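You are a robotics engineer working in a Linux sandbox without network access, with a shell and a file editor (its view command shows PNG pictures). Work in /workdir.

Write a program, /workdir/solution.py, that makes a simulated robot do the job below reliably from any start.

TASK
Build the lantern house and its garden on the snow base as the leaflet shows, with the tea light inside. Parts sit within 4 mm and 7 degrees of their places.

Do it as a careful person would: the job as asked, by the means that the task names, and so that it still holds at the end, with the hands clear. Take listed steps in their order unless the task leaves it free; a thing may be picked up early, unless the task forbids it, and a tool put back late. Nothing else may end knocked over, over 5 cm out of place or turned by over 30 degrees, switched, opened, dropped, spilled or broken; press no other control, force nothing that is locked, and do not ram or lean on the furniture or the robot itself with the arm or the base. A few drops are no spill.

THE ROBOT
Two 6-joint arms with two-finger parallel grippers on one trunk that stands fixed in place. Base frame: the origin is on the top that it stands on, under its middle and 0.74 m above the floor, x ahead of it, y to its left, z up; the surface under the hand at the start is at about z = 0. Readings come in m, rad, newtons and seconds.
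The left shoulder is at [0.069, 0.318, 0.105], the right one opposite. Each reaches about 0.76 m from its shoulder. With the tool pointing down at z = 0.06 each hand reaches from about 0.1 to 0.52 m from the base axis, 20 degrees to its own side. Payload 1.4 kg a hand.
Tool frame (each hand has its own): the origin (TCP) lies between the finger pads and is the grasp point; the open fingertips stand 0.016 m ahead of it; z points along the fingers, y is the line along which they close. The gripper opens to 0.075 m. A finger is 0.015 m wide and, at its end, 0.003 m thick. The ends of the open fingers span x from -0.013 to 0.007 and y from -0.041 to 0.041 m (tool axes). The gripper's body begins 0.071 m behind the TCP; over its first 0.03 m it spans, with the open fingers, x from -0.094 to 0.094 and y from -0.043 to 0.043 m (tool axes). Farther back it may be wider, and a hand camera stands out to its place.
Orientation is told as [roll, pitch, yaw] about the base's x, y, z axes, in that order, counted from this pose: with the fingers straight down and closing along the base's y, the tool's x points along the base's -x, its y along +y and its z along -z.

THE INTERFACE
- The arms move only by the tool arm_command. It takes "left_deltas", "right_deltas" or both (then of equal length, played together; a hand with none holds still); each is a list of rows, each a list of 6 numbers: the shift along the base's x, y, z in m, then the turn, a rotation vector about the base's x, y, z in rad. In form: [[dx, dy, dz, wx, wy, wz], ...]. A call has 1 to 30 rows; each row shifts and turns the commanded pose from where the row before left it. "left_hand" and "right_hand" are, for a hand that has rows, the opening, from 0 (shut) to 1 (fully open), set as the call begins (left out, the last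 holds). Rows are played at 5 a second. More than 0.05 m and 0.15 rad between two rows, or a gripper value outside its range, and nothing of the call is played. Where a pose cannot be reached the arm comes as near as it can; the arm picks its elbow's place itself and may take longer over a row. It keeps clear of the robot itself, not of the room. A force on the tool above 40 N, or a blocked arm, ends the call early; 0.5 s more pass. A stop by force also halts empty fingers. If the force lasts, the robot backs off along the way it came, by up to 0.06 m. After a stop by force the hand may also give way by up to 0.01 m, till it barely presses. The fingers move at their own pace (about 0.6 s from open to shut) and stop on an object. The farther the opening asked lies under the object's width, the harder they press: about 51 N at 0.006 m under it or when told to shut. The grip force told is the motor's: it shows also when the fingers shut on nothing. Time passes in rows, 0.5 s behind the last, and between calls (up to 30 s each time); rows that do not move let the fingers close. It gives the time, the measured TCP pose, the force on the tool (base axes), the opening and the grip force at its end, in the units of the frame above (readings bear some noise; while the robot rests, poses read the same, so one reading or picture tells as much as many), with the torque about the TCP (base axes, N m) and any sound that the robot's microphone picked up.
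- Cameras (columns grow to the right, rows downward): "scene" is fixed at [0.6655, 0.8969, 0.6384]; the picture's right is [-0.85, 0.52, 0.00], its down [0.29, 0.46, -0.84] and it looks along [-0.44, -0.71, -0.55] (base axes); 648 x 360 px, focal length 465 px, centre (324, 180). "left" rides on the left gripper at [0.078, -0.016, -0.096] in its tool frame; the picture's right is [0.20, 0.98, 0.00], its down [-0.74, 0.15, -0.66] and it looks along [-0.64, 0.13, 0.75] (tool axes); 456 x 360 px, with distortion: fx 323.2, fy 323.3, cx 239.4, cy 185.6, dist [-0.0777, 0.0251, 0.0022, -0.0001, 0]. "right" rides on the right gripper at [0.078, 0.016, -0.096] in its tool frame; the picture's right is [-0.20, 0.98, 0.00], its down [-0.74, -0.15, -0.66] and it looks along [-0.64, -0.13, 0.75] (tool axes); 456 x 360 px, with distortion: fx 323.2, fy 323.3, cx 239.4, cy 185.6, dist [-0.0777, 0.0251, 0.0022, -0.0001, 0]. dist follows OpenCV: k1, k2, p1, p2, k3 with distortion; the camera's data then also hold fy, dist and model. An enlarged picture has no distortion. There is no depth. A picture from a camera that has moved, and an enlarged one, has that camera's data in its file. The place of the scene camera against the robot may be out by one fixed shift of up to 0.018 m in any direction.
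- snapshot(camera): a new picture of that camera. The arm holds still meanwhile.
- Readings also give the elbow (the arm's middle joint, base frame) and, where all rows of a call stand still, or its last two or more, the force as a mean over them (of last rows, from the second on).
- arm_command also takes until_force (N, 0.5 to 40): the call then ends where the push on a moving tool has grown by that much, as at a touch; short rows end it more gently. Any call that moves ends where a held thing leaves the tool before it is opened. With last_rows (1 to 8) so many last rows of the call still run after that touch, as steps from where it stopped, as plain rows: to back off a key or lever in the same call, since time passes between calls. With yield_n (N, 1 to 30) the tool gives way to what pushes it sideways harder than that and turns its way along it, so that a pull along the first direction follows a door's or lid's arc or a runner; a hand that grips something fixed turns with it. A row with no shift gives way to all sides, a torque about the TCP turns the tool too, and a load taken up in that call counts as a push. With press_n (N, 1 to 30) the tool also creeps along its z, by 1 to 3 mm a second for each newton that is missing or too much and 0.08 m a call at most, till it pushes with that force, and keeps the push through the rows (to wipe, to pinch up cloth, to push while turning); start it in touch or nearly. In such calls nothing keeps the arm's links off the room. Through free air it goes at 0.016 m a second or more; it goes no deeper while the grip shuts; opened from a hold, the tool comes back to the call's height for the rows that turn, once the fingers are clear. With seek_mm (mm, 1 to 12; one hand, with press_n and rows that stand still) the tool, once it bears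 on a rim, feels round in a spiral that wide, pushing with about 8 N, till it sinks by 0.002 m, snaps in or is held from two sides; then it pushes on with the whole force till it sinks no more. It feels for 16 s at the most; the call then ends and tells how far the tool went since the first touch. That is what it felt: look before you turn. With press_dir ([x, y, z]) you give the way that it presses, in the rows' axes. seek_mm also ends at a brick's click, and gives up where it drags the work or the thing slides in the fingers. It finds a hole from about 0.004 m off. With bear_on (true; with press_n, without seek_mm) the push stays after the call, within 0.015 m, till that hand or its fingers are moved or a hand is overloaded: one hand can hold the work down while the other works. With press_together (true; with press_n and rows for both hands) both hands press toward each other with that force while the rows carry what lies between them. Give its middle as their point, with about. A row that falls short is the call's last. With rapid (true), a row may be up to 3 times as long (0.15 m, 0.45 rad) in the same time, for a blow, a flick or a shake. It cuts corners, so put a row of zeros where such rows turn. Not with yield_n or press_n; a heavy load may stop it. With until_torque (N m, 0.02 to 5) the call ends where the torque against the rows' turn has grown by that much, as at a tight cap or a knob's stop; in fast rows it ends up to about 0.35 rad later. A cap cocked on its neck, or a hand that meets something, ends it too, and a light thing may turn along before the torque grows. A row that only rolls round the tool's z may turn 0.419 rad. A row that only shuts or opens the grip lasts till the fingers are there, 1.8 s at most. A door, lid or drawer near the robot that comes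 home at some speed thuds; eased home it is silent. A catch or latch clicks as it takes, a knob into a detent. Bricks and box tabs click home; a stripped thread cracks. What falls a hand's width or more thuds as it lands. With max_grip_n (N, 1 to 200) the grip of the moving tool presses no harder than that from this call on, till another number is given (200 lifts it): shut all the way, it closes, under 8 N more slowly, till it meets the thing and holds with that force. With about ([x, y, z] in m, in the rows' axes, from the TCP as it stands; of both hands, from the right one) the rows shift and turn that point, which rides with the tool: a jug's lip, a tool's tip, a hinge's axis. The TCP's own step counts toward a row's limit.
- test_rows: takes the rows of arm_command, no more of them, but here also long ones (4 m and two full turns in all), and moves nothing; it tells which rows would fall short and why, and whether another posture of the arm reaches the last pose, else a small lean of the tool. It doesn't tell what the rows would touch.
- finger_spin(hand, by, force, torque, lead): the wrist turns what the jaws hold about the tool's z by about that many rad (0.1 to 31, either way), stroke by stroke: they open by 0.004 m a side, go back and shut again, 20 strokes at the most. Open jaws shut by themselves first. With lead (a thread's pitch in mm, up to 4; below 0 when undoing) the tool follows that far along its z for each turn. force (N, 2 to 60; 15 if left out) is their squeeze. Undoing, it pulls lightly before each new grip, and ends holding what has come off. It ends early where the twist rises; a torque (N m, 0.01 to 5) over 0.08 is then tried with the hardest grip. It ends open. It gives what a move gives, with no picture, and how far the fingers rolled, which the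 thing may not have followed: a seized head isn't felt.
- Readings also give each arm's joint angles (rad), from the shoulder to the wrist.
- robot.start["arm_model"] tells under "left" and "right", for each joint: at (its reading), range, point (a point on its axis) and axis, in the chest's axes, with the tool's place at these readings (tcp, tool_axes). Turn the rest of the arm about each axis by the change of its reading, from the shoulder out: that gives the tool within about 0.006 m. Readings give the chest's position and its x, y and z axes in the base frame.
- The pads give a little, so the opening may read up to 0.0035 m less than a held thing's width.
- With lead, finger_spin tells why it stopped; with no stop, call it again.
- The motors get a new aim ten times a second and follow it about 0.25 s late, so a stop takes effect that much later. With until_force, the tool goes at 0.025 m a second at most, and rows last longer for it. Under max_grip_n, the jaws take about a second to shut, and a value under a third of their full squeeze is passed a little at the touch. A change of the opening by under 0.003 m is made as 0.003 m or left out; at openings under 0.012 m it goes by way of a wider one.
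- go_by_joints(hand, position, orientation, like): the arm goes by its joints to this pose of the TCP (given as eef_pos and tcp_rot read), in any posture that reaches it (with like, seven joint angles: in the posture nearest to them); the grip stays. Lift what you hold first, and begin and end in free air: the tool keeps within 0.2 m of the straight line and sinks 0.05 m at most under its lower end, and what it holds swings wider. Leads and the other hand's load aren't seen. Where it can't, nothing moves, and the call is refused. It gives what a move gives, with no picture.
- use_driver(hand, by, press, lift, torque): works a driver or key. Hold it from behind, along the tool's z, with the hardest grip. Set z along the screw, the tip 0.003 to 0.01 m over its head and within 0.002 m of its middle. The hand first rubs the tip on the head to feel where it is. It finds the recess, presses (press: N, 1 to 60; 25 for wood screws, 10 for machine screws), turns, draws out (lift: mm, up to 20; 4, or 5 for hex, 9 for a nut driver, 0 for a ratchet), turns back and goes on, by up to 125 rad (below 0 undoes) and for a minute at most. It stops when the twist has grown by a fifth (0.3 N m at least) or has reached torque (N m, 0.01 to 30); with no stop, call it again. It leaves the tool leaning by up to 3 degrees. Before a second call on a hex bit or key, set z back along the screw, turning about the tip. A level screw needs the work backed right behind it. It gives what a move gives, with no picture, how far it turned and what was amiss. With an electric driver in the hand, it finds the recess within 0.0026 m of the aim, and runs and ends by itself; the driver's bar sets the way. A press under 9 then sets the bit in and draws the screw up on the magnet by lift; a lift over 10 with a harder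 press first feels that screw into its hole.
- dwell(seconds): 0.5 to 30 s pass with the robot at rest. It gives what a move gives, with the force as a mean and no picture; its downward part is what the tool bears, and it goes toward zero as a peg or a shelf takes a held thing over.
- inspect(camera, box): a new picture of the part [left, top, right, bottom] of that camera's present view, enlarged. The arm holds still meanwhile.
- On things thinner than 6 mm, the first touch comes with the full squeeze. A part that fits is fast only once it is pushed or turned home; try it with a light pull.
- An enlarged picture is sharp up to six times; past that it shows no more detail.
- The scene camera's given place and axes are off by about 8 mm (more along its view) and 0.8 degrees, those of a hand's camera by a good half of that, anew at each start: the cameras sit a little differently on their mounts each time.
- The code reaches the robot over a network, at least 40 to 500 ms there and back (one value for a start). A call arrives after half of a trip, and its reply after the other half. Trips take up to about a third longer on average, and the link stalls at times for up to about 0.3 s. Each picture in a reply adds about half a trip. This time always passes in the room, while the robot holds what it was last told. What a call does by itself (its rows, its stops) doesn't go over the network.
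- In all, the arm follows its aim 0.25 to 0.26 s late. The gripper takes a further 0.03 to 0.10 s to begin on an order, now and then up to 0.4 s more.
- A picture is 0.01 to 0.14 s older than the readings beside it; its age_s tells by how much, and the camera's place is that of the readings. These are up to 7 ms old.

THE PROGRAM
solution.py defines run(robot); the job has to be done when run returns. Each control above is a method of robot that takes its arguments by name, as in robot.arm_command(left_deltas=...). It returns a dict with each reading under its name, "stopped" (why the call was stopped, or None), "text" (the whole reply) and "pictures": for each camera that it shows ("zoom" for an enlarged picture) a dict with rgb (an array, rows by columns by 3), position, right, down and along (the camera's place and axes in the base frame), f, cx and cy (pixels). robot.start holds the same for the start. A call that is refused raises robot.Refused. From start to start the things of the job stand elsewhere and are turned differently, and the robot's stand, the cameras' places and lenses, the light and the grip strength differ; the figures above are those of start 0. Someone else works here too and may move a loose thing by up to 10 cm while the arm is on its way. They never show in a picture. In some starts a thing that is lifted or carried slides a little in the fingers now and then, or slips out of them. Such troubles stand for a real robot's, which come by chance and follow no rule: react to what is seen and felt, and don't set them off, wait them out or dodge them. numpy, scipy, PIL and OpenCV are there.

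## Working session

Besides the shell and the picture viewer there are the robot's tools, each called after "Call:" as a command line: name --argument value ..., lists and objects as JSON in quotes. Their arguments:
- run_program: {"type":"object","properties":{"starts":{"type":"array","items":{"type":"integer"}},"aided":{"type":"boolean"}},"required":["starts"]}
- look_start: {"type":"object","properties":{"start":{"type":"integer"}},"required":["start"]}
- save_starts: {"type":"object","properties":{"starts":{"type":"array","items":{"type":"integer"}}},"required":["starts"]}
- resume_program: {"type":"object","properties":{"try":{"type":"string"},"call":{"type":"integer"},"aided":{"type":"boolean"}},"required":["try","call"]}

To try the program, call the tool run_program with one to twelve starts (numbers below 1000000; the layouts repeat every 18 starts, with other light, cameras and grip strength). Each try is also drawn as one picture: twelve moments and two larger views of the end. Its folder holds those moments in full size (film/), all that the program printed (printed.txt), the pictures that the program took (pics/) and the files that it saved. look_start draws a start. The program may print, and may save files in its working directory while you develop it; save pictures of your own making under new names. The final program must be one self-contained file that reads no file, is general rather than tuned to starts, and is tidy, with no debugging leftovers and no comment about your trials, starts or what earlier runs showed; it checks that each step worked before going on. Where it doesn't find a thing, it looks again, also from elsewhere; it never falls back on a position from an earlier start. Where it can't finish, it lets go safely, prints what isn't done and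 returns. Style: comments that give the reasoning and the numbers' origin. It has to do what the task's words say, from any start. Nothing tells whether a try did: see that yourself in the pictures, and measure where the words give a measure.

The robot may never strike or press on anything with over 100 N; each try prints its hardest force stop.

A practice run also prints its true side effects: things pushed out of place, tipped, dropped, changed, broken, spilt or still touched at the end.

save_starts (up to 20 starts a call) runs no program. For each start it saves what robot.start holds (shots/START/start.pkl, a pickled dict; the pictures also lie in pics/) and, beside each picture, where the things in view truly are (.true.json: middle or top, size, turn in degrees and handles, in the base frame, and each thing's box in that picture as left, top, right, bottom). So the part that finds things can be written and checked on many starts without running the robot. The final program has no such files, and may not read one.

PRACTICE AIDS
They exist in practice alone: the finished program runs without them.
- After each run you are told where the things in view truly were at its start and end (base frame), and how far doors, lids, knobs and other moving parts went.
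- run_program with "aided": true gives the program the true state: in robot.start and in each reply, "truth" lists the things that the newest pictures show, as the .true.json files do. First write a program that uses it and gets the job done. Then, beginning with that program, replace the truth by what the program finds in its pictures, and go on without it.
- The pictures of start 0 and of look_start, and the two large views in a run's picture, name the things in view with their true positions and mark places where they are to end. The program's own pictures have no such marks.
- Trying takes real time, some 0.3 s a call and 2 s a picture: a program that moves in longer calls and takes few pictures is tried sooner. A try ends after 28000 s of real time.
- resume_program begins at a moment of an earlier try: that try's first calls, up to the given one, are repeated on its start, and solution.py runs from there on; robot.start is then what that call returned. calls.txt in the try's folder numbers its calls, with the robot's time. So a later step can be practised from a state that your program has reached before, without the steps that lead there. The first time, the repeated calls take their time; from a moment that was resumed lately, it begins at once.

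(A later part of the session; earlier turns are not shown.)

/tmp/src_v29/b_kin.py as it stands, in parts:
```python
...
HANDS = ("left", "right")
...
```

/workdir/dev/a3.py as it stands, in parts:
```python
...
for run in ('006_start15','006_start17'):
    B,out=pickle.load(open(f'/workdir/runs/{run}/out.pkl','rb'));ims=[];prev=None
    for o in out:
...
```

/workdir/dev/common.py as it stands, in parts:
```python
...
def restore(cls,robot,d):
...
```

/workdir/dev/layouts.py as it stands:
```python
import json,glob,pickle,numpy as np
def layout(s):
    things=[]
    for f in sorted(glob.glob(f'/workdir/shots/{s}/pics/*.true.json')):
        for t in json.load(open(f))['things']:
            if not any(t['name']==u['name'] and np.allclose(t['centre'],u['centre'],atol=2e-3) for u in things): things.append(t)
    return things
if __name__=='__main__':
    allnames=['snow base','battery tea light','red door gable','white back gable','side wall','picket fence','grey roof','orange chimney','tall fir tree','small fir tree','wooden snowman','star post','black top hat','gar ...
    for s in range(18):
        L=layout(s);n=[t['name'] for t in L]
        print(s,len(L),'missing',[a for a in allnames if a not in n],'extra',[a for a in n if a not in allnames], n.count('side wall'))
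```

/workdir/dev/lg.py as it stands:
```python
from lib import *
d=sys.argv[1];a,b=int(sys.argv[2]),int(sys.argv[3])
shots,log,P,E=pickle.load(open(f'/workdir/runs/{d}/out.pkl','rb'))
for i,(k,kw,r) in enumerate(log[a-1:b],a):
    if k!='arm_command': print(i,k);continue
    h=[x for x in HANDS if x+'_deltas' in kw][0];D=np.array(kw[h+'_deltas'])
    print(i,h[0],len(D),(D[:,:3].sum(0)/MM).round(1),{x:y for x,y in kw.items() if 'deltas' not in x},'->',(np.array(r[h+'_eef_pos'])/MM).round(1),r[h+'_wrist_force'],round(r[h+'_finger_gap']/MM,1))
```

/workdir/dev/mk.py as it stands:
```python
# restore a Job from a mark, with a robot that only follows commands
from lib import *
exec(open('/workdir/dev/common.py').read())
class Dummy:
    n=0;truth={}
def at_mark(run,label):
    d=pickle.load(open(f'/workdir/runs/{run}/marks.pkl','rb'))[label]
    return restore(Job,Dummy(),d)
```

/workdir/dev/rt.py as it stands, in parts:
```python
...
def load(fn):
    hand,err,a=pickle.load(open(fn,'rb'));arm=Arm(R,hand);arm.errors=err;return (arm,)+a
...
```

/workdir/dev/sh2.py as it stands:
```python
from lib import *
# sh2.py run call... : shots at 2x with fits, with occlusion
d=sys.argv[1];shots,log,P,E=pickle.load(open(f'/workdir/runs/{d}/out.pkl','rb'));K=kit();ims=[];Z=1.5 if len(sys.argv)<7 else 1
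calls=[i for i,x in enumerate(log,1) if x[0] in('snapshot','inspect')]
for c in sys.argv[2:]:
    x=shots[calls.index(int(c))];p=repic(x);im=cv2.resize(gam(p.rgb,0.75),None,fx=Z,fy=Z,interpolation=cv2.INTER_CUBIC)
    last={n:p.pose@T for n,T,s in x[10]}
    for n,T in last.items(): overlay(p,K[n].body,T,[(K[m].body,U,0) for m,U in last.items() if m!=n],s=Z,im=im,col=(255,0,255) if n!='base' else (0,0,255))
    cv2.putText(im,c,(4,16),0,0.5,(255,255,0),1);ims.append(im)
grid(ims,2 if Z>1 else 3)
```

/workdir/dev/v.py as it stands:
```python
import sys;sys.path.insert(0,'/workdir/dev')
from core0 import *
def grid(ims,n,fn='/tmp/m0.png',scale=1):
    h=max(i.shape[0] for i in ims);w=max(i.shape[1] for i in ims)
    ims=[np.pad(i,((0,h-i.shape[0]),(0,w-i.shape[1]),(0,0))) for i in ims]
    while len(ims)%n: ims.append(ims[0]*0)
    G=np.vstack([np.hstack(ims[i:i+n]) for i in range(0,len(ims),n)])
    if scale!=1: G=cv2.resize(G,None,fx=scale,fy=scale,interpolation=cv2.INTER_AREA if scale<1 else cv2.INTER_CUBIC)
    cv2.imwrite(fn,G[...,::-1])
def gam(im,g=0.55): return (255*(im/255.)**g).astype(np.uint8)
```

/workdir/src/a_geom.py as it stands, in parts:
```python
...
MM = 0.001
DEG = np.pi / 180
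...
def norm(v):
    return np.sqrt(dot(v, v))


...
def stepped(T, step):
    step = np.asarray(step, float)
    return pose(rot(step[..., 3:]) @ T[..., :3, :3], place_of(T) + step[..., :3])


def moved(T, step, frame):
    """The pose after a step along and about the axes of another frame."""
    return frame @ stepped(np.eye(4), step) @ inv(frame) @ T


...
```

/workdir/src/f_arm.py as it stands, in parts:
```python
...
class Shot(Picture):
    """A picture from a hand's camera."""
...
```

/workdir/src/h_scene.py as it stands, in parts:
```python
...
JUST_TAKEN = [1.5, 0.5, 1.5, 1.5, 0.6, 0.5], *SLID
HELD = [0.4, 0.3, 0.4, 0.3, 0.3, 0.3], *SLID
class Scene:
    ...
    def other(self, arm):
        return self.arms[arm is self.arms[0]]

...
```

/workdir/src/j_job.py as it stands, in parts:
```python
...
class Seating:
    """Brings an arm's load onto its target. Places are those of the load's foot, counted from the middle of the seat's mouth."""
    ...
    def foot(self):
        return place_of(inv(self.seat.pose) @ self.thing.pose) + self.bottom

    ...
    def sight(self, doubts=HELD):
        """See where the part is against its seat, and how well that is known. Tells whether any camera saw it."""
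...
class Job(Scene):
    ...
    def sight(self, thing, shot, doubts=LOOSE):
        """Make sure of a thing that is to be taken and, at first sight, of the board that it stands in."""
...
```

```bash
cd /workdir && cat runs/030_start21/printed.txt | sed -n '/mark red gable/,$p' | cut -c1-150 | head -190
```

```text
# mark red gable 140 117
  plan left 2.2 1 -5 
   track l rack  0.85 648 [-1.4  0.7 -0.1] [ 0.  -0.1 -0. ]
   track l red gable  0.85 176 [ 0.3 -0.4 -0.4] [-0.   0.   0.1]
  plan left 2.2 1 -5 
   track l red gable WIDE 0.67 118 [ 1.1 -2.3 -2. ] [-1.5 -0.5  0.1]
  grip [-0.6 -0.7  0.7 -0.1  0.3 -0. ] gap 4.1 5.0
  watch 79 1.0 0.37 [-0.59 -0.73 -0.35] 0.14
   track l base  0.91 555 [ 2.  -0.5 -0.2] [-0.2 -0.5  0.1]
   track r base  0.78 360 [2.3 0.6 5. ] [ 0.5 -0.4 -0. ]
   track l red gable  0.55 88 [-1.1 -0.1 -0.1] [-0.1 -0.1 -0.4]
   track r red gable  0.8 206 [1.8 2.8 1.2] [ 1.7  0.1 -0.3]
   fused [ 0.   1.3  2.4  1.6  0.2 -0.2] [0.4 0.5 0.6]
   = foot [ -1.3 -13.8  22.8] true-est [-0. -0. -0.] tilt 2 2.0
# mark over red gable 155 124
   track l base  0.92 481 [-0.6  0.9  2.3] [ 0.  -0.1  0. ]
   track r base  0.8 304 [2.2 0.9 5.2] [ 0.6 -0.2  0. ]
   track l red gable  0.59 93 [-0.1 -0.1  0. ] [-0.  -0.  -0.3]
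   track r red gable  0.74 172 [1.8 3.1 1.1] [-0.1 -0.1 -0.4]
   fused [-0.1  1.5  2.4  0.   0.  -0.1] [0.4 0.5 0.6]
   = foot [-1.4  0.3  3.7] true-est [-1. -0. -0.] tilt 0 0.5
   dab [0. 0. 0.] [-0.4 -0.9  0.7] [-0.1  0.3  2.9]
   dab [0.1 0.3 0.7] [-0.4 -0.4  0.5] [0.6 0.4 1.9]
   dab [0.5 0.3 0.8] [ 1.3 -0.  -5.3] [ 0.1 -2.1 -0.2]
     on [ 1.8 -0.5 -8.9] [-0.1  0.6  0.1]
     on [ 1.5  0.4 -9.1] [ 0.3 -1.2  2.1]
   track l base  0.87 447 [0.3 1.6 2.3] [-0.1  0.2 -0.1]
   track r base WIDE 0.44 174 [16.8 20.5 -8.4] [ 1.7 -0.2  0.3]
   track l red gable  0.75 57 [ 0.1 -0.   0. ] [-0.1  0.  -0.1]
   track r red gable  0.55 136 [-2.9 -7.6  9. ] [-0.7  0.9  2.4]
   fused [ 2.1 -0.9  2.8 -1.3  0.   0.6] [0.4 0.6 0.7]
   = foot [ 2.6  2.  -8.9] true-est [-1. -2. -1.] tilt 1 1.8
   home [ 2.1  1.7 -0.1] [ 0.3 -1.2  2.1]
   track l base  0.83 610 [ 2.1 -0.3  3.2] [ 0.1 -0.2  0.1]
   track r base  0.85 518 [2.  0.6 4.8] [ 0.6 -0.4 -0.3]
   track l red gable  0.61 126 [ 1.2  0.1 -0.1] [-0.1 -0.5  1.1]
   track r red gable  0.96 169 [ 1.1  1.7 -1.4] [-0.1  1.  -1. ]
   fused [-0.3  0.3 -0.1  0.9  0.3 -0.3] [0.4 0.5 0.7]
   = foot [-0.4  0.9 -9.7] true-est [-0. -1. -0.] tilt 0 0.6
   sits True [ 0.4  0.7 -0.2  0.2  0.8  0.8]
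  TRUE [ 0.  0. -0.] foot 0.011 tilt 0 yaw 0 base [0.3, 0.04] -90.0
# mark white gable 172 133
  plan left 3.1 1 -20 
   track l rack  0.94 185 [1.  2.2 0.4] [0.1 0.1 0.2]
   track l white gable  0.96 153 [-0. -0.  0.] [-0.  -0.   0.1]
  plan left 3.1 1 -20 
   track l white gable  0.93 69 [-1.5 -0.4 -0.6] [ 0.  -0.2  0.1]
  grip [-0.7 -0.5  0.3  0.1 -0.1 -0.2] gap 4.1 5.0
  watch 200 0.8 0.37 [-0.48 -0.74 -0.47] 0.36
   track l base  0.83 336 [-0.5 -0.3 -1.5] [-0.  -0.1 -0. ]
   track r base  0.82 325 [ 4.  -0.1  4.6] [ 0.5 -0.4 -0.1]
   track l white gable WIDE 0.7 89 [-1.5  0.4  0.2] [-0.9 -6.2 -1.3]
   track r white gable  0.89 179 [-0.4  5.9 -2.3] [ 5.8  0.1 -0.7]
   fused [-1.8  3.8  1.   5.3  0.2 -0.7] [0.4 0.5 0.7]
   = foot [ 7.  10.1 24.4] true-est [-2.  1. -3.] tilt 1 1.4
# mark over white gable 186 138
   track l base  0.86 368 [-2.5  3.   1.1] [-0.   0.  -0.2]
   track r base  0.56 217 [ 2.5 -0.8  6.4] [ 0.1 -1.6 -0.6]
   track l white gable WIDE 0.88 90 [ 2.8 -0.4 -0.3] [-0.3  1.4 -0.6]
   track r white gable  0.87 100 [ 1.2  2.1 -2.6] [-0.4  1.1 -0.7]
   fused [-0.5  0.6 -0.2  0.2  0.2 -0.3] [0.4 0.5 0.8]
   = foot [-4.7  1.4  0.9] true-est [-1. -1. -1.] tilt 1 1.6
   dab [-0.1 -0.1  0.1] [-0.2  0.8  2.3] [0.  0.9 2.6]
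   dab [-0.  -0.7  2.1] [0.2 0.8 2.4] [ 0.9 -0.4  2.3]
   dab [-0.2 -0.9  2.4] [-0.3  0.7  2.2] [-0.1  0.5  0.6]
   dab [-0.  -1.   2.5] [0.  0.3 2.1] [0.4 0.5 1.8]
   dab [-0.2 -1.2  2.5] [-0.2  0.2  2.1] [-0.6  1.5  1.2]
   dab [-0.2 -1.2  2.5] [0.4 0.2 2.1] [-0.5  0.2  0.8]
  WATCH 198 red gable (array([0.273, 0.045, 0.07 ]), 0) -> [0.27  0.045 0.07 ] 3 -90.0
  WATCH 198 right wall (array([0.315, 0.003, 0.047]), 0) -> [0.313 0.002 0.049] 4 0.0
   track l base  0.72 318 [-1.4 -0.7  1.4] [-0.5 -0.8 -0.4]
   track r base  0.62 221 [3.7 1.4 4.3] [ 0.6 -1.5 -0. ]
   track l white gable  0.61 77 [ 0.  -0.3 -0. ] [-0.2  0.  -0.2]
   track r white gable  0.8 118 [ 1.3  1.2 -0.3] [-1.   0.8 -0.9]
   fused [ 0.1  0.7  0.9 -0.1  0.2 -0.2] [0.4 0.5 0.7]
   = foot [-2.5  0.6  6.6] true-est [-2. -2. -0.] tilt 1 0.5
   dab [-0.3 -1.4  2.5] [-0.7  0.9  1.6] [-0.2 -0.1  1.9]
   dab [-0.3 -1.4  2.5] [-0.   0.7  1.8] [0.8 0.1 2. ]
   dab [-0.3 -1.4  2.4] [0.4 0.8 1.9] [ 1.  -0.2  0.4]
   dab [-0.3 -1.4  2.4] [-0.   0.5  1.7] [-0.1  0.2  0.5]
   dab [-0.3 -1.4  2.4] [0.8 0.6 1.8] [1.  0.4 1.1]
   dab [-0.3 -1.4  2.4] [-0.4  0.5  2. ] [0.1 0.5 0.5]
   track l base  0.62 261 [-0.6  0.9  3.2] [-0.  -0.8 -0.5]
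   track r base WIDE 0.65 217 [4.3 1.9 1.1] [0.1 0.3 1.4]
   track l white gable  0.7 62 [ 0.1 -0.3 -0. ] [-0.2  0.  -0.1]
   track r white gable  0.84 122 [2.2 2.  1.8] [ 0.4 -1.  -1.3]
   fused [ 0.4  1.8  2.8  0.9 -0.1 -0.3] [0.4 0.5 0.7]
   = foot [-2.5  0.8  6. ] true-est [-2. -4. -1.] tilt 2 1.1
   dab [-0.3 -1.4  2.4] [-1.2  1.4  1.9] [ 0.9 -1.   2. ]
   dab [-0.3 -1.4  2.4] [1.  1.2 0.3] [ 2.4 -0.5  0.2]
  WATCH 218 left wall (array([0.315, 0.088, 0.047]), 0) -> [0.313 0.087 0.049] 3 0.0
   dab [-0.3 -1.4  2.4] [0.7 1.  0.5] [ 0.2  0.7 -1.2]
   dab [-0.3 -1.4  2.4] [-0.8  0.9  2. ] [1.5 0.  1. ]
   dab [-0.3 -1.4  2.4] [-1.   0.5  1.8] [-0.3  1.5 -0.9]
   dab [-0.3 -1.4  2.4] [0.8 0.8 1. ] [ 2.7 -0.2 -0.1]
  WATCH 222 red gable (array([0.27 , 0.045, 0.07 ]), 3) -> [0.267 0.045 0.07 ] 6 -90.0
  WATCH 222 right wall (array([0.313, 0.002, 0.049]), 4) -> [0.311 0.003 0.051] 6 0.0
the white gable does not go into its place; trying again
  WATCH 224 red gable (array([0.267, 0.045, 0.07 ]), 6) -> [0.273 0.045 0.07 ] 0 -90.0
  WATCH 224 left wall (array([0.313, 0.087, 0.049]), 3) -> [0.315 0.087 0.047] 0 0.0
  WATCH 224 right wall (array([0.311, 0.003, 0.051]), 6) -> [0.315 0.002 0.047] 0 0.0
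  watch 200 0.88 0.31 [-0.75  0.49 -0.44] 0.2
   track l base  0.82 377 [ 2.7  2.9 -1. ] [0.4 1.2 1.1]
   track r base  0.88 495 [-2.6  0.4 -0.4] [ 0.6  0.1 -0.1]
   track l white gable  0.71 89 [ 0.2 -0.  -0.1] [-0.2 -0.  -0.3]
   track r white gable  0.87 178 [-0.7  0.5 -0.7] [-1.6  0.4 -0.7]
   fused [-0.1  0.   0.1 -1.6  0.4 -0.5] [0.4 0.5 0.6]
   = foot [ 0.5  5.8 19.7] true-est [-1. -2. -1.] tilt 3 2.9
# mark over white gable 228 153
   track l base  0.88 377 [-1.2 -0.6  0.1] [ 0.1  0.1 -0. ]
   track r base  0.87 388 [-1.5  1.  -0.4] [0.5 0.  0. ]
   track l white gable  0.67 85 [-0.  -0.4  0. ] [-0.3 -0.  -0.4]
   track r white gable  0.9 183 [-0.8  0.5 -0.5] [ 0.1  0.3 -0.6]
   fused [-0.3  0.1  0.2 -0.4  0.2 -0.3] [0.4 0.5 0.7]
   = foot [-2.   1.2  3.4] true-est [-1. -2. -1.] tilt 1 0.8
   dab [ 0. -0. -0.] [0.4 0.7 1.6] [0.1 0.4 2.7]
   dab [-0.2 -0.2  1.5] [0.  0.7 1.5] [-0.1  0.6  1.1]
   dab [-0.6 -0.4  1.7] [-0.8  0.7  1.7] [ 0.7 -0.1  1.9]
   dab [-0.2 -0.7  1.8] [0.3 0.9 1.9] [-0.6  0.   2.3]
   dab [-0.3 -0.8  1.9] [-0.6  0.4  1.6] [-1.   0.3  0.4]
   dab [ 0.2 -0.8  1.9] [1.3 0.7 1.8] [-0.5 -0.1  0.9]
  WATCH 240 red gable (array([0.273, 0.045, 0.07 ]), 0) -> [0.27  0.045 0.07 ] 3 -90.0
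  WATCH 240 right wall (array([0.315, 0.002, 0.047]), 0) -> [0.313 0.002 0.049] 4 0.0
   track l base  0.73 321 [-0.9 -0.4  2.1] [-0.6  0.1 -0.4]
   track r base  0.68 321 [-0.2  0.2 -1.1] [ 1.2 -0.5  0. ]
   track l white gable  0.65 62 [ 0.  -0.4  0. ] [-0.3  0.  -0.2]
   track r white gable  0.88 161 [-0.8  1.9  0.4] [ 0.1  0.6 -0.6]
   fused [-0.2  1.1  1.4 -0.5  0.3 -0.4] [0.4 0.5 0.7]
   = foot [-2.3  0.5  5.6] true-est [ 0. -2. -1.] tilt 1 0.9
   dab [-0.1 -0.9  1.9] [0.2 0.5 0.9] [-0.6  0.5  1.2]
   dab [-0.6 -1.   1.9] [0.1 0.4 0.9] [0.9 0.1 1.8]
   dab [-1.1 -1.   1.9] [-0.7  0.4  0.8] [ 1.1 -0.6  0.8]
   dab [-1.1 -1.   1.8] [-0.9  0.7  0.8] [ 0.  -0.5  0.7]
   dab [-1.1 -1.   1.8] [-0.7  0.4  0.9] [ 1.5 -1.   1.2]
   dab [-1.1 -1.   1.8] [-0.3  0.1  0.8] [1.  0.4 1. ]
   track l base  0.69 290 [-0.8  0.8  0.9] [ 0.4 -0.6 -0.6]
   track r base  0.73 340 [2.  0.  2.5] [-1.  -1.3  1.3]
   track l white gable  0.67 63 [-0.  -0.5  0. ] [-0.4  0.  -0.3]
   track r white gable  0.87 154 [-1.6  2.1 -2.6] [ 3.1  1.2 -1.5]
   fused [-0.1  0.1  0.   0.7  0.4 -0.5] [0.4 0.5 0.7]
   = foot [-2.   0.6  4.4] true-est [-1. -3. -0.] tilt 2 0.2
   dab [-1.3 -1.1  1.8] [-1.4  1.   0. ] [1.8 0.2 0.6]
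   dab [-1.3 -1.1  1.8] [-1.3  0.7  0.6] [ 2.1 -0.1  0.2]
   dab [-1.3 -1.1  1.8] [-1.1  1.   0.2] [-0.3  1.7 -0.5]
   dab [-1.3 -1.1  1.7] [-1.2  1.1  0.3] [1.8 0.  0.7]
  WATCH 261 left wall (array([0.315, 0.087, 0.047]), 0) -> [0.313 0.087 0.049] 3 0.0
   dab [-1.3 -1.1  1.7] [-2.1  0.2  0.1] [2.1 0.2 0.1]
   dab [ 0.2 -1.2  1.7] [-0.6 -0.9  0.8] [ 3.6 -1.5  2.7]
the white gable does not go into its place; trying again
  WATCH 266 red gable (array([0.27 , 0.045, 0.07 ]), 3) -> [0.273 0.045 0.07 ] 0 -90.0
  WATCH 266 right wall (array([0.313, 0.002, 0.049]), 4) -> [0.314 0.002 0.047] 0 0.0
  watch 200 0.95 0.31 [-0.64 -0.71 -0.3 ] 0.14
   track l rack  0.92 98 [-2.4 -1.4  0. ] [ 0.  -0.  -0.1]
   track r rack WIDE 0.71 64 [ 12.5  11.6 -11. ] [-1.2 -0.3  0.1]
   track l white gable  0.57 72 [ 0.1 -0.7  0.2] [-0.7 -0.  -0.4]
   track r white gable  0.84 177 [-6.7 -8.3 11.8] [2.6 0.7 0. ]
   fused [ 0.2  1.5  3.3  2.2  0.8 -0.2] [0.4 0.5 0.6]
   = foot [-3.8  2.1 21.6] true-est [2. 2. 2.] tilt 2 3.3
# mark over white gable 269 168
   track l rack  0.93 103 [ 1.5 -1.2  0.5] [-0.  -0.   0.1]
   track r rack  0.77 53 [-2.6 -1.8  1.8] [-0.2 -0.   0. ]
   track l white gable  0.62 78 [ 0.  -0.2 -0. ] [-0.1  0.  -0.2]
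   = foot [-2.7 -0.6  2.4] true-est [2. 3. 2.] tilt 1 1.0
   dab [ 0. -0. -0.] [-0.6  0.6  1.8] [-0.7 -0.3  2. ]
   dab [-1.9 -0.3  2. ] [-1.8 -1.1  2. ] [ 0.7 -0.2  3. ]
   dab [-2.1  0.2  2.1] [-1.7  0.   1.9] [ 0.4 -0.4  3.6]
   dab [-2.4  0.3  2.2] [-3.  -0.1  1.9] [ 1.6 -1.   3.6]
   dab [-0.2 -0.5  2.2] [ 0.6 -0.2  1.7] [-0.8 -0.3  2.2]
   dab [-2.1  1.   2.2] [-0.7  0.4  2. ] [-0.5 -0.4  0.9]
   track l rack  0.89 97 [ 0.  -0.3  0.1] [-0.  0. -0.]
   track r rack  0.75 54 [-8.3 -3.3  1.5] [0.1 0.  0. ]
   track l white gable  0.56 70 [ 0. -0. -0.] [-0.1  0.   0.1]
   = foot [-2.8  4.5  7.6] true-est [2. 2. 2.] tilt 0 0.8
   dab [-2.2  1.6  2.2] [-2.9  0.8  1.5] [-0.3 -0.4  0.6]
   dab [-1.  -1.3  2.1] [-0.3 -2.5  1.8] [1.5 0.4 1.7]
   dab [-2.2  1.6  2.1] [-2.1  1.2  1.9] [ 1.  -0.2  3.4]
   dab [-1.1 -1.2  2.1] [-1.5 -0.8  1.9] [0.  0.2 1.4]
   dab [-3.2 -1.4  2.2] [-2.9 -1.6  1.6] [ 0.5 -0.3  1.8]
   dab [-0.2 -0.9  2.1] [-0.4 -2.3  1.6] [-0.8 -0.4 -0.2]
   track l rack  0.9 101 [ 0.2 -0.3  0.1] [ 0. -0. -0.]
   track r rack  0.74 54 [-3.1 -2.3  2. ] [-0.1 -0.  -0. ]
   track l white gable  0.56 71 [ 0. -0. -0.] [-0.  0.  0.]
   = foot [-3.   2.1  4.6] true-est [2. 2. 1.] tilt 0 0.7
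   dab [-2.4  2.   2.1] [-2.5  0.8  1.6] [0.8 1.1 1. ]
   dab [ 0.4 -0.2  2.1] [ 0.9 -1.5  1.7] [-0.6  0.3  0.9]
   dab [0.5 0.7 2.1] [ 0.2 -0.1  1.6] [ 0.7 -1.6  1.1]
   dab [-2.4  2.   2.1] [-3.2  2.5  1.4] [1.7 0.1 2.9]
   dab [-1.3  2.3  2.1] [-2.   3.3  1.3] [ 0.1 -0.8  0.5]
   dab [-3.8  0.2  2.1] [-2.8 -0.1  1.5] [0.2 0.  1.8]
the white gable does not go into its place; trying again
```

```bash
cd /workdir && cat runs/030_start25/printed.txt | grep -v "track\|fused\|watch" | cut -c1-170 | sed -n '219,290p'; cd dev; python lg.py 030_start21 183 200; grep -n "snowman" ../runs/028_start1/printed.txt | head
```

```text
# mark fence 466 242
  plan right 1.7 0 -15 
  plan right 1.7 0 -15 
  grip [ 0.5 -0.2 -0.7 -0.1 -0.   0.1] gap 4.4 5.0
   = foot [ 6.2 -0.3 17.7] true-est [ 0. -1. -1.] tilt 3 2.6
# mark over fence 482 247
   = foot [ 1.2 -0.2  3. ] true-est [-1. -2. -0.] tilt 3 2.0
   dab [ 0. -0.  0.] [ 0.2  0.2 -3.3] [ 0.9  0.4 -0.1]
     on [ 0.5  0.9 -9.2] [-0.3 -1.2  0.3]
     on [ 0.4  0.8 -9.6] [-1.  -0.3  1.9]
   = foot [ -0.2   0.8 -10. ] true-est [ 1. -2.  1.] tilt 3 2.7
   home [-0.3  0.9 -0.5] [-1.  -0.3  1.9]
   = foot [ 0.1 -0.4 -9.1] true-est [ 0. -0. -0.] tilt 0 1.2
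   sits True [ 0.2  0.1  0.4 -1.4  0.3  0.5]
  TRUE [ 0. -0.  0.] foot 0.011 tilt 0 yaw 0 base [0.299, -0.158] -93.0
# mark hat 496 264
  plan right 1.4 0 0 
  plan right 1.7 0 0 
  grip [ 0.7  0.5  0.5 -0.   0.3  0.2] gap 17.4 19.0
   = foot [ 2.3 -4.2 18.1] true-est [ 0. -0.  0.] tilt 1 0.8
# mark over hat 511 270
   = foot [-0.5 -0.3  4.3] true-est [-0.  0.  1.] tilt 1 0.8
   dab [-0.2 -0.2 -0.1] [ 3.   2.6 -5.4] [0.1 0.  1.4]
     on [ 1.1  0.6 -9.8] [-0.3 -0.1  0.8]
     on [  1.6   0.4 -10. ] [ 0.1 -0.2  1.8]
   = foot [ 0.8  0.2 -9.1] true-est [ 1. -1.  1.] tilt 1 1.3
   home [ 0.9  0.4 -0.1] [ 0.1 -0.2  1.8]
   = foot [ 0.5  0.2 -9.2] true-est [-1.  0.  1.] tilt 2 1.0
   sits True [-0.4  0.5 -0.2 -0.7 -0.4 -0. ]
  TRUE [ 0. -0.  1.] foot 0.076 tilt 2 yaw 128 base [0.299, -0.158] -93.0
cpu 276 calls 527 pics 179
183 l 19 [ -89.1 -273.8    7.2] {} -> [368.   43.9 130.1] [-0.4, 0.2, -0.3] 4.1
184 r 22 [-105.2  289.1 -463.7] {} -> [183.1  -6.9 274.7] [-0.4, 0.1, -0.7] 49.9
185 snapshot
186 inspect
187 l 6 [ -7.1   5.2 -18.2] {} -> [359.   49.9 109. ] [1.0, -0.1, 0.7] 4.1
188 l 8 [-0.  0.  0.] {} -> [357.9  50.6 108.3] [0.4, -0.4, 0.2] 4.1
189 l 8 [ 0.6 -0.2  0.4] {} -> [358.7  51.  108.3] [-0.1, -0.3, 0.0] 4.1
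190 snapshot
191 inspect
192 l 16 [-4.5  2.  -7.7] {} -> [356.   51.4 108.9] [0.0, 0.9, 2.6] 4.1
193 l 19 [-1.  -0.1  2. ] {} -> [356.   51.1 109. ] [0.9, -0.4, 2.3] 4.1
194 l 18 [-0.9  0.3  0.3] {} -> [355.8  51.3 108.9] [-0.1, 0.5, 0.6] 4.1
195 l 18 [-0.9 -0.2  0.1] {} -> [355.2  51.1 108.8] [0.4, 0.5, 1.8] 4.1
196 l 18 [-0.9  0.2 -0. ] {} -> [354.9  51.  108.8] [-0.6, 1.5, 1.2] 4.1
197 l 18 [-0.8 -0.  -0. ] {} -> [354.5  50.6 108.8] [-0.5, 0.2, 0.8] 4.1
198 l 3 [ 1.7 -1.5  9.6] {} -> [355.4  50.9 114.1] [1.8, -0.1, 0.4] 4.1
199 l 8 [ 0. -0.  0.] {} -> [355.5  50.2 112.2] [0.6, 1.0, 0.7] 4.1
200 l 8 [-0.1  0.3  0.7] {} -> [355.9  50.4 112.7] [0.8, 0.1, -0.9] 4.1
52:# mark snowman 329
53:   track snowman  0.32 55 [-0.9 -1.  -0.5] [-0.  0. -1.]
54:the snowman is not where it was; trying again
55:   track snowman  0.31 58 [-1.7 -0.5 -0.8] [ 0.  0. -0.]
56:find snowman 0.33 0.27 [-0.    -0.002 -0.003]
57:   track snowman  0.74 133 [1.7 2.  0.1] [-0.2  0.2 -0.7]
60:   track snowman  0.81 136 [ 0.9  0.6 -0.8] [-0.  -0.  -0.2]
62:   track snowman  0.84 142 [-1.  -0.  -0.5] [-0.   0.1  0. ]
65:   track snowman  0.68 79 [ 0.9 -0.  -0.6] [ 0.1  0.1 -0. ]
66:# mark over snowman 348
```

```bash
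cd /workdir/dev; python sh2.py 030_start21 185 186 190 191; cp /tmp/m0.png /tmp/a.png; python lg.py 030_start21 224 233 | grep -v " l \| r "; python sh2.py 030_start21 227 228 231 232; cp /tmp/m0.png /tmp/b.png
```

```text
227 snapshot
228 inspect
232 snapshot
233 inspectTraceback (most recent call last):
  File "/workdir/dev/sh2.py", line 6, in <module>
    x=shots[calls.index(int(c))];p=repic(x);im=cv2.resize(gam(p.rgb,0.75),None,fx=Z,fy=Z,interpolation=cv2.INTER_CUBIC)
            ~~~~~~~~~~~^^^^^^^^
ValueError: 231 is not in list
```

View /tmp/a.png

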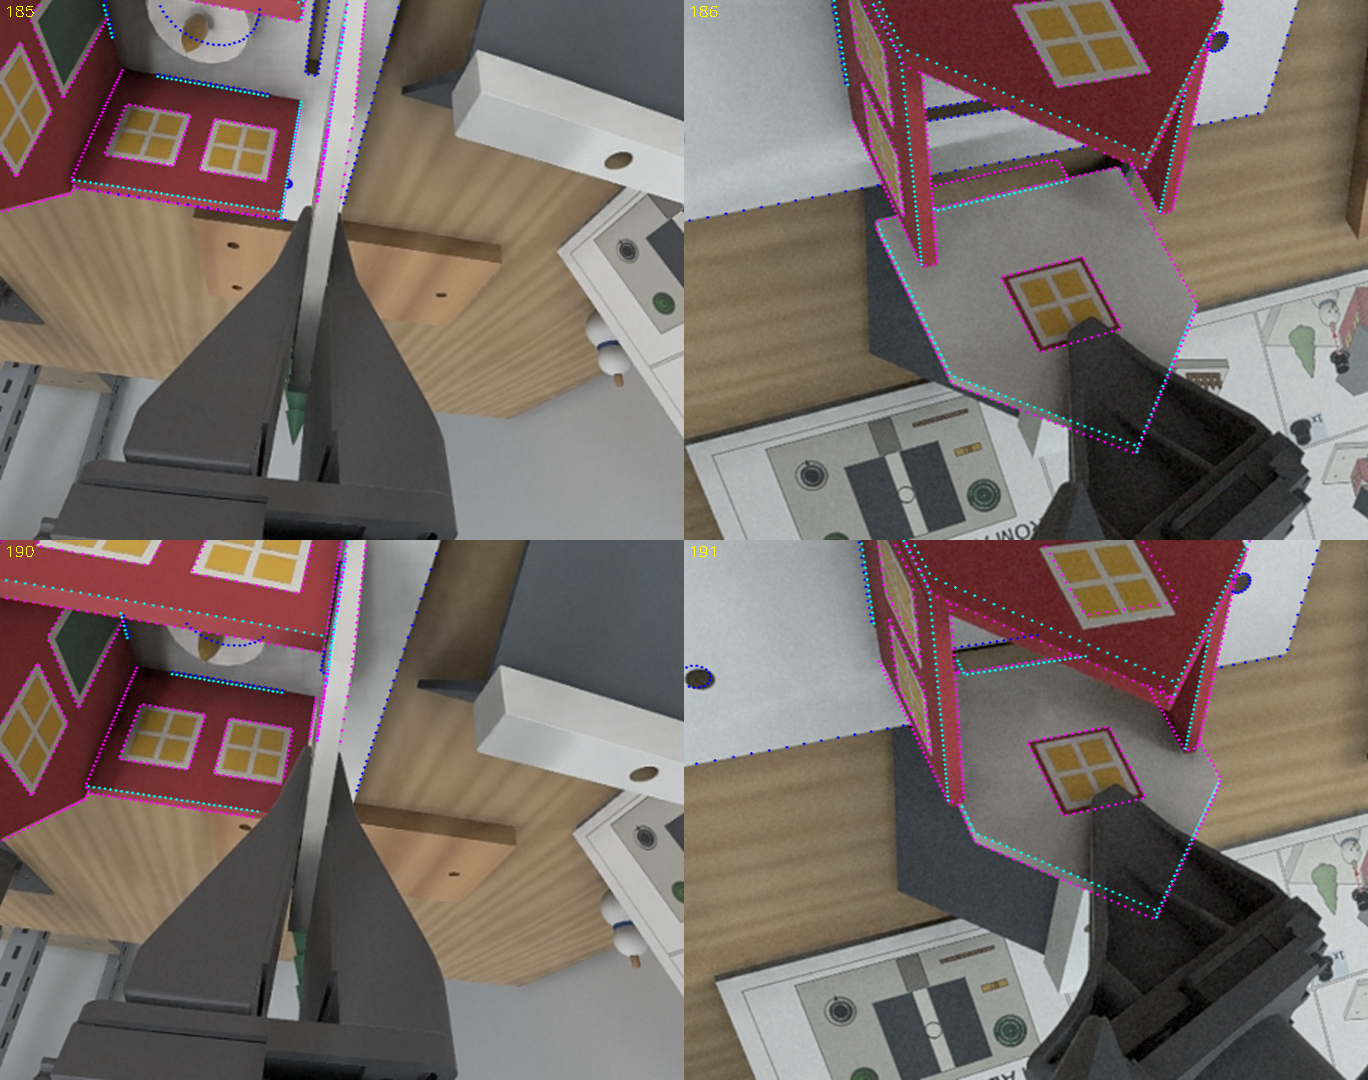

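```bash
cd /workdir; cat dev/lib.py dev/vlib.py; for r in 029_start20 029_start21 029_start22 029_start25 030_start21 030_start25; do python - <<E
import pickle
m=pickle.load(open('/workdir/runs/$r/marks.pkl','rb'));print('$r',[(k,v['n']) for k,v in m.items() if k.startswith('over')])
E
done; grep -c watch runs/029*/printed.txt; du -sh runs; df -h /workdir | tail -1
```

```text
import sys,pickle,time,glob,os
for _f in sorted(glob.glob('/workdir/src/*.py')): exec(compile(open(_f).read(),_f,'exec'))
sys.path.insert(0,'/workdir/dev')
from v import grid,gam
from layouts import layout
np.set_printoptions(precision=4,suppress=True,linewidth=170)
cam_T=camera_pose
def overlay(pic,body,T,obs=(),s=2,g=0.7,im=None,col=(255,0,255)):
    if im is None: im=cv2.resize(gam(pic.rgb,g),None,fx=s,fy=s,interpolation=cv2.INTER_CUBIC)
    o=Outline(pic,body,T,obs,2);px,cr=o.pixels,o.creases
    for p,c in zip(px,cr): cv2.circle(im,tuple(np.round(((p+.5)*s-.5)*16).astype(int)),12,(0,255,255) if c else col,-1,cv2.LINE_AA,4)
    return im
NAMES={'snow base':'base','battery tea light':'tea light','red door gable':'red gable','white back gable':'white gable','picket fence':'fence','grey roof':'roof','orange chimney':'chimney','tall fir tree':'tall tree','small fir tree':'small tree','wooden snowman':'snowman','star post':'star','black top hat':'hat','garden block':'garden block','wall block':'rack','lantern house leaflet':'leaflet'}
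def true_poses(L):
    P={NAMES[t['name']]:standing(*t['centre'][:2],t['foot_top_z'][0],t['yaw']*DEG) for t in L if t['name'] in NAMES}
    if 'rack' not in P: P['rack']=P['white gable']@spot(0,-105,-6.5)
    for n,y in RACK_SLOTS.items():
        if n not in P: P[n]=P['rack']@spot(0,y,6.5)
    if 'leaflet' not in P: P['leaflet']=standing(0.645,P['base'][1,3],0,-np.pi/2)
    return P
def repic(x):
    rgb,f,c,d,T,bl=x[:6];p=Picture(dict(rgb=rgb,f=f[0],fy=f[1],cx=c[0],cy=c[1],dist=d),pose(rot(rotvec(T[:3,:3])),T[:3,3]));p.blind=bl.astype(np.float32);return p
import sys,pickle,time
for f in ('a_geom','b_kin','c_solid','e_vision'): exec(open(f'/workdir/src/{f}.py').read())
sys.path.insert(0,'/workdir/dev')
from v import grid,gam
np.set_printoptions(precision=4,suppress=True,linewidth=170)
def cam_T(p): return pose(np.stack([p['right'],p['down'],p['along']],1),p['position'])
def overlay(pic,body,T,obs=(),s=2,g=0.7,fit=None,im=None):
    if im is None: im=cv2.resize(gam(pic.rgb,g),None,fx=s,fy=s,interpolation=cv2.INTER_CUBIC)
    rows,pa,cr=outline(pic,body,T,obs);px,n=projected(pic,rows,T)
    for p,c in zip(px,cr): cv2.circle(im,tuple(np.round(((p+.5)*s-.5)*16).astype(int)),16,(0,255,255) if c else (255,0,255),-1,cv2.LINE_AA,4)
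    return im
FAINT_EDGE=0.03;EDGE_NOISE=1.0
PAINT={'white':((190,190,190),.5,.1),'red':((135,30,40),.45,.25),'dark green':((35,70,50),.45,.18),'light green':((65,105,45),.45,.18),'orange':((135,65,35),.45,.2),
'gold':((150,110,25),.5,.3),'amber':((175,130,50),.45,.25),'blue':((30,60,130),.45,.3),'slate':((55,62,75),.6,.15),'black':((40,40,42),.9,.2),'wood':((95,68,42),.5,.15),'rack':((150,112,80),.5,.12),'finger':((55,55,56),.7,.12)}
def feat(c):
    l=np.log(c+0.06);return np.stack([l.mean(-1),l[...,0]-l[...,1],l[...,2]-l[...,1]],-1)
def paint_likeness(c,paints):
    m=np.array([feat(np.array(PAINT[p][0])/190) for p in paints]).reshape(-1,3);s=np.array([(PAINT[p][1],PAINT[p][2],PAINT[p][2]) for p in paints]).reshape(-1,3)
    return np.exp(-0.5*(((feat(c)-m[:,None])/s[:,None])**2).sum(-1)/2)
def mkpic(d):
    p=Picture(d,cam_T(d));im=p.rgb[::3,::3].reshape(-1,3)+1
    a,b=np.log(im[:,0]/im[:,1]),np.log(im[:,2]/im[:,1]);t=(a-b>0.35)&(a-b<0.8)&(a>0.03)&(a<0.3)&(im[:,1]>40)
    p.white=np.median(im[t],0)/[0.63,0.51,0.38] if t.mean()>0.03 else np.percentile(im,97,0)
    return p
029_start20 []
029_start21 [('over tea light', 63), ('over left wall', 90), ('over right wall', 179), ('over red gable', 202), ('over white gable', 231), ('over roof', 325), ('over chimney', 411), ('over tall tree', 550), ('over small tree', 576), ('over star', 894)]
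029_start22 []
029_start25 []
030_start21 [('over tea light', 66), ('over left wall', 95), ('over right wall', 124), ('over red gable', 155), ('over white gable', 311)]
030_start25 [('over tea light', 70), ('over left wall', 97), ('over right wall', 125), ('over red gable', 155), ('over white gable', 184), ('over roof', 214), ('over chimney', 240), ('over tall tree', 269), ('over small tree', 358), ('over star', 389), ('over snowman', 452), ('over fence', 482), ('over hat', 511)]
runs/029_start20/printed.txt:0
runs/029_start21/printed.txt:0
runs/029_start22/printed.txt:0
runs/029_start25/printed.txt:0
2.1G	runs
/dev/vda        252G  3.6G   78G   5% /
```

```bash
cd /workdir; sed -n '/mark tall tree/,/mark star/p' runs/030_start25/printed.txt | grep -v dab | cut -c1-130 | head -75
```

```text
# mark tall tree 254 154
  plan right 1.2 0 15 
   track r tall tree  0.93 162 [-1.3  1.3 -1.6] [-0.1  0.2  0.5]
  plan right 1.2 0 15 
   track r tall tree  0.7 112 [ 0.1  2.3 -0.3] [ 0.3  0.5 -0.1]
  grip [ 0.7 -0.2 -0.4 -0.1  0.1 -0.1] gap 42.9 44.0
  watch 66 0.15 0.41 [-0.55 -0.64 -0.54] 0.09
   track r base  0.84 48 [-2.2 -0.7  0.2] [0.  0.1 0.1]
   track l base  0.75 159 [-2.4  0.2  1. ] [-0.5  0.  -0.5]
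   track r tall tree  0.82 75 [-0.6 -0.1 -0.3] [0.6 0.1 0. ]
   track l tall tree  0.37 29 [ 1.9 -0.5  0.5] [-0.3 -0.1 -0. ]
   = foot [-0.5 -1.7 20. ] true-est [-1.  2.  0.] tilt 1 0.7
# mark over tall tree 269 161
   track r base  0.9 43 [-2.8 -0.5  0.5] [0.  0.1 0.1]
   track l base  0.62 84 [-2.4 -0.1  1.4] [-0.4 -0.2 -0.6]
   track r tall tree  0.77 70 [-0. -0.  0.] [-0. -0.  0.]
   track l tall tree  0.36 28 [ 2.9 -0.6 -0.2] [-0.5 -0.3  0. ]
   = foot [ 0.4 -0.4  3.8] true-est [-0.  3.  0.] tilt 1 0.4
     on [ -0.3  -2.3 -10.1] [0.  1.  0.4]
     on [  0.2  -1.9 -10.3] [0.3 0.8 1.7]
   track r base  0.86 36 [-2.6 -0.9  0.1] [-0.   0.1  0. ]
   track l base  0.68 53 [-2.4 -2.6  1.7] [ 0.1 -0.  -0.4]
   track r tall tree  0.72 61 [ 0.1 -0.1  0.2] [-0.1 -0.2 -0. ]
   = foot [  0.7  -2.4 -10.4] true-est [-1.  2.  0.] tilt 1 0.7
   home [ 1.6 -2.  -0.2] [0.3 0.8 1.7]
   track r base  0.88 58 [-3.7 -0.3  0.6] [0.  0.1 0.1]
   track l base  0.79 174 [-2.1  0.2  1.4] [-0.5  0.  -0.5]
   track r tall tree  0.52 82 [-3.2 -0.3  0.1] [0.  0.3 0. ]
   track l tall tree  0.83 77 [ 3.4 -1.8 -1. ] [ 0.5 -0.3 -0. ]
   fused [ 3.3 -0.6 -0.3  0.  -0.1  0. ] [0.6 0.6 2.9]
   = foot [  0.9   0.1 -10.2] true-est [-1.  0.  0.] tilt 0 0.4
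   sits True [-0.9 -0.3 -0.2  0.1 -0.   0. ]
  TRUE [0. 1. 0.] foot 0.01 tilt 0 yaw -46 base [0.299, -0.158] -92.0
# mark small tree 286 171
  plan right 1.3 0 5 
   track r small tree  0.74 106 [-0.5 -1.8 -1.6] [-0.1 -0.4 -1.1]
  plan right 1.3 0 5 
   track r small tree  0.81 112 [ 0.2  1.1 -0.9] [0.3 0.4 0. ]
  grip [ 0.1 -0.2  0.5 -0.3 -0.   0.1] gap 31.5 33.0
  watch 200 0.95 0.32 [ 0.78 -0.41 -0.48] 0.77
   track r base  0.85 53 [-3.7 -1.5 -1.3] [0.  0.  0.5]
   track l base  0.86 54 [-0.6 -0.9  1.6] [-0.3  0.2 -0.1]
   track r small tree  0.91 101 [-1.1 -0.3  1. ] [ 0.1 -0.1  0. ]
   = foot [-0.4  0.6 18.4] true-est [-2.  2.  1.] tilt 1 0.5
# mark over small tree 301 176
   track r base  0.8 35 [-3.5 -1.2 -0.4] [0.1 0.  0.6]
   track l base  0.86 55 [-0.6 -0.8  1.8] [-0.3  0.1 -0.1]
   track r small tree  0.88 98 [-0. -0.  0.] [0. 0. 0.]
   = foot [-0.3 -0.4  3.2] true-est [-1.  3.  1.] tilt 1 0.5
   track r base  0.81 35 [-3.3 -1.3 -0.2] [0.1 0.  0.5]
   track l base  0.88 58 [-0.5 -0.6  2.1] [-0.3  0.1 -0.1]
   track r small tree  0.89 100 [0.  0.  0.1] [0.1 0.  0. ]
   = foot [-2.4  0.8  3. ] true-est [-1.  1.  1.] tilt 1 0.4
   track r base  0.86 42 [-3.4 -1.7 -0.8] [0.  0.  0.5]
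   track l base  0.88 59 [-0.4 -0.6  2.2] [-0.3  0.1 -0. ]
   track r small tree  0.9 101 [0.  0.  0.1] [-0.  -0.1 -0. ]
   = foot [-1.2  2.4  2.8] true-est [-2.  2.  2.] tilt 0 0.5
     on [  3.2  -3.  -11.7] [ 0.3  1.4 -0.1]
     on [  2.7  -3.3 -11.8] [1.  0.4 1.4]
   track r base  0.77 33 [-3.1 -1.8 -0.6] [0.1 0.  0.5]
   track l base  0.89 47 [-0.4 -0.5  2. ] [-0.2  0.2 -0. ]
   track r small tree  0.84 95 [-0.   0.   0.1] [-0. -0. -0.]
   = foot [  2.8  -3.2 -11.8] true-est [-3.  2.  2.] tilt 1 0.5
   home [ 0.8 -1.1 -0.5] [1.  0.4 1.4]
   track r base  0.87 55 [-4.3 -3.1 -0.9] [-0.   0.1  0.3]
   track l base  0.9 53 [-0.3 -0.5  2.1] [-0.3  0.2 -0. ]
   track r small tree  0.82 113 [-3.8 -3.  -0.7] [-0.1 -0.4 -0. ]
   = foot [  3.3  -3.6 -10.7] true-est [-3.  2.  1.] tilt 1 0.2
   sits True [-0.9  4.9 -0.7 -0.3  0.3 -0. ]
  plan right 2.2 0 5 
   track r base  0.79 26 [-1.7 -2.5 -0.1] [-0.   0.   0.1]
   track r small tree  0.89 133 [ 3.4  0.5 -0.5] [-0.1 -0.2  0.1]
  plan right 2.6 0 5 
   track r small tree  0.82 113 [-3.3 -0.8 -0.4] [-0.   0.1 -0. ]
  grip [-0.1  0.3 -0.3 -0.   0.   0.1] gap 31.2 33.0
```

```bash
cd /workdir; cp -r src /tmp/src_v30; cat > dev/sb.py <<'E'
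# seating benchmark: replay recorded picture pairs through Seating.sight; the truth is where the foot ended up
from mk import *
import io,contextlib
VERB='-v' in sys.argv;args=[a for a in sys.argv[1:] if a[0]!='-']
RUNS=[a for a in args if a[0].isdigit()] or ['030_start25','030_start21'];ONLY=[a for a in args if not a[0].isdigit()]
REP=1 if VERB else 3
def shot_of(sc,x):
    rgb,f,c,d,T,bl,hand,q,gap,reading=x[:10];arm=sc.arms[HANDS.index(hand)];arm.reading,arm.gap=reading,gap;C=reading@arm.nominal_mount
    return Shot(arm,dict(rgb=rgb,f=f[0],fy=f[1],cx=c[0],cy=c[1],dist=d,position=C[:3,3],right=C[:3,0],down=C[:3,1],along=C[:3,2]))
allerr=[];allz=[];t0=time.time()
for run in RUNS:
    shots,log,P,E=pickle.load(open(f'/workdir/runs/{run}/out.pkl','rb'));M=pickle.load(open(f'/workdir/runs/{run}/marks.pkl','rb'))
    calls=[i for i,x in enumerate(log,1) if x[0] in('snapshot','inspect')];at=dict(zip(calls,shots))
    for label,m in M.items():
        if not label.startswith('over'): continue
        name=label[5:].rstrip('+')
        if ONLY and not any(o in name for o in ONLY): continue
        end=next((i for i in range(m['n']+1,len(log)+1) if any(k.endswith('_hand') for k in log[i-1][1])),None)
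        if end is None: continue
        pairs=[c for c in calls if m['n']-1<=c<end and c+1 in at and c-1 not in at]
        if not pairs or pairs[0]!=m['n']-1: continue
        home=at[pairs[-1]][9];out=[]
        for rep in range(REP):
            rng=np.random.default_rng(rep);sc=restore(Job,Dummy(),copy.deepcopy(m));th=sc.things[name];arm=th.host;Dummy.compare=lambda *a:None
            if not th.target.host: break
            th.on_host=moved(th.on_host,rng.normal(size=6)*np.array([1.2,0.15,1.2,0.7,0.6,0.3])*np.repeat([MM,DEG],3),np.eye(4))
            root=th.target.host.root;root.pose=stepped(root.pose,rng.normal(size=6)*np.array([2,2,1,0.1,0.1,0.3])*np.repeat([MM,DEG],3))
            se=Seating(sc,arm,np.eye(4));se.watcher=sc.other(arm);res=[]
            for n,c in enumerate(pairs[:-1][:3]):
                ss={at[k][6]:shot_of(sc,at[k]) for k in(c,c+1)};sc.look=lambda a,*w:ss[a.hand]
                buf=io.StringIO()
                try:
                    with contextlib.redirect_stdout(sys.stdout if VERB else buf): se.sight(HELD if n else JUST_TAKEN)
                except Trouble as e: res.append(str(e));break
                arm.reading=home;err=se.foot()-se.bottom
                z=np.sqrt(err@np.linalg.solve(se.spread+(0.4*MM)**2*np.eye(3),err))
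                res.append('%-17s z%3.1f'%(' '.join('%.1f'%v for v in err/MM),z))
                if VERB: print('  >',c,res[-1],(np.sqrt(np.linalg.eigvalsh(se.spread))/MM).round(1))
                if n==1: allerr.append(err/MM);allz.append(z)
            print('%s %-11s'%(run[-2:],name),' | '.join(res))
e=np.array(allerr);print('poised: rms',np.sqrt((e**2).mean(0)).round(2),'lateral median %.2f max %.2f'%(np.median(norm(e[:,:2])),norm(e[:,:2]).max()),'z median %.1f max %.1f'%(np.median(allz),max(allz)),'time',round(time.time()-t0))
E
cd dev; python sb.py
```

```text
25 tea light   0.9 -0.8 0.5      z2.0 | 1.1 -0.3 0.2      z1.7
25 tea light   0.9 -0.9 0.5      z2.1 | 1.1 -0.4 0.2      z1.8
25 tea light   0.9 -0.9 0.5      z2.1 | 1.1 -0.4 0.2      z1.7
25 left wall   -0.8 1.4 0.7      z2.4 | -0.2 0.4 0.7      z0.9
25 left wall   -0.9 1.3 0.5      z2.4 | -0.2 0.4 0.6      z0.8
25 left wall   -1.0 1.3 0.4      z2.4 | -0.3 0.3 0.5      z0.8
25 right wall  -0.1 1.1 0.8      z1.9 | 0.3 0.4 0.7       z1.1
25 right wall  -0.4 0.9 0.5      z1.6 | 0.1 0.3 0.4       z0.7
25 right wall  -0.5 0.9 0.5      z1.6 | 0.1 0.3 0.4       z0.7
25 red gable   -0.1 0.4 0.5      z1.2 | -0.3 0.2 0.3      z0.8
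25 red gable   0.2 0.6 0.2       z1.0 | 0.0 0.4 0.0       z0.6
25 red gable   0.4 0.6 0.1       z1.1 | 0.2 0.4 -0.1      z0.7
25 white gable 1.4 -0.4 -1.2     z2.6 | 1.9 0.1 -1.3      z3.2
25 white gable 2.2 -0.5 -1.7     z3.9 | 0.5 0.4 0.0       z1.1
25 white gable 2.2 -0.6 -1.6     z3.8 | 0.5 0.4 0.1       z1.1
25 roof        -0.4 -0.9 1.3     z2.6 | -0.6 -0.1 1.7     z2.4
25 roof        -0.4 -0.9 1.4     z2.6 | -0.6 -0.1 1.7     z2.4
25 roof        -0.4 -0.9 1.3     z2.6 | -0.6 -0.1 1.7     z2.4
25 chimney     -0.2 0.7 0.1      z1.1 | -0.0 0.8 0.0      z1.2
25 chimney     -0.1 1.0 0.3      z1.5 | -0.0 0.8 0.0      z1.2
25 chimney     -0.1 1.1 0.3      z1.6 | -0.0 0.8 0.0      z1.2
25 tall tree   2.7 -4.9 0.6      z1.6 | 1.7 0.4 -0.7      z0.9
25 tall tree   2.4 -0.4 -0.4     z1.5 | 1.9 0.5 -0.8      z1.0
25 tall tree   2.4 -1.8 -1.0     z0.9 | 2.4 0.3 -0.6      z1.3
25 small tree  0.3 -1.6 1.8      z1.6 | -0.0 -1.2 1.0     z0.7
25 small tree  0.7 0.8 0.4       z1.4 | 0.3 0.6 -0.2      z0.4
25 small tree  0.7 0.8 0.4       z1.4 | 0.3 0.7 -0.1      z0.5
25 star        -0.7 -0.9 0.5     z0.6 | -0.4 -0.4 1.0     z0.9 | -3.6 -2.3 0.7     z1.6
25 star        0.6 0.2 -0.5      z0.5 | 0.8 0.4 0.1       z0.8 | -2.9 -1.8 -0.0    z1.5
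25 star        0.9 0.4 -0.8      z0.6 | 1.1 0.7 -0.1      z0.9 | 0.8 0.7 -0.3      z0.4
25 snowman     -0.9 -0.3 -0.0    z1.4 | -1.4 -0.9 -0.4    z2.7
25 snowman     -0.4 0.0 -0.1     z0.8 | -0.9 -0.6 -0.6    z1.9
25 snowman     -0.4 0.4 -0.3     z1.0 | -0.6 -0.3 -0.7    z1.5
25 fence       -0.9 -1.0 0.8     z2.2 | -0.4 0.0 0.6      z1.2
25 fence       -0.3 -0.6 0.3     z1.0 | 1.0 0.8 -0.4      z1.8
25 fence       -0.2 -0.5 0.2     z0.9 | 0.5 0.5 0.1       z1.0
25 hat         1.9 -0.1 -0.8     z2.5 | 1.6 0.1 -1.0      z2.5
25 hat         1.9 -0.2 -0.8     z2.5 | 1.6 0.1 -0.9      z2.4
25 hat         2.0 -0.1 -0.7     z3.4 | 1.8 0.3 -0.7      z2.3
21 tea light   1.2 -0.6 0.6      z2.5 | 0.8 -0.9 0.2      z2.1
21 tea light   1.1 -0.7 0.6      z2.4 | 0.7 -1.0 0.1      z2.1
21 tea light   1.0 -0.7 0.6      z2.3 | 0.7 -1.0 0.1      z2.1
21 left wall   0.9 -0.2 1.3      z2.6 | -0.1 -0.7 0.4     z1.0
21 left wall   -0.6 -0.9 0.6     z1.5 | -0.6 -0.9 0.2     z1.6
21 left wall   -0.9 -0.9 0.5     z1.8 | -0.1 -0.7 0.6     z1.1
21 right wall  0.5 -0.4 0.3      z1.1 | -0.3 -0.6 0.3     z1.0
21 right wall  0.4 -0.3 0.3      z0.9 | -0.3 -0.6 0.3     z1.0
21 right wall  0.4 -0.5 0.3      z1.0 | -0.3 -0.7 0.4     z1.1
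21 red gable   0.7 0.7 0.9       z2.3 | 0.3 1.7 1.8       z4.2
21 red gable   0.1 0.1 -0.5      z0.7 | 0.7 0.2 -2.7      z1.3
21 red gable   0.0 0.0 -0.4      z0.6 | -0.4 0.3 -0.3     z0.8
poised: rms [0.88 0.6  0.79] lateral median 0.72 max 2.41 z median 1.1 max 4.2 time 221
```

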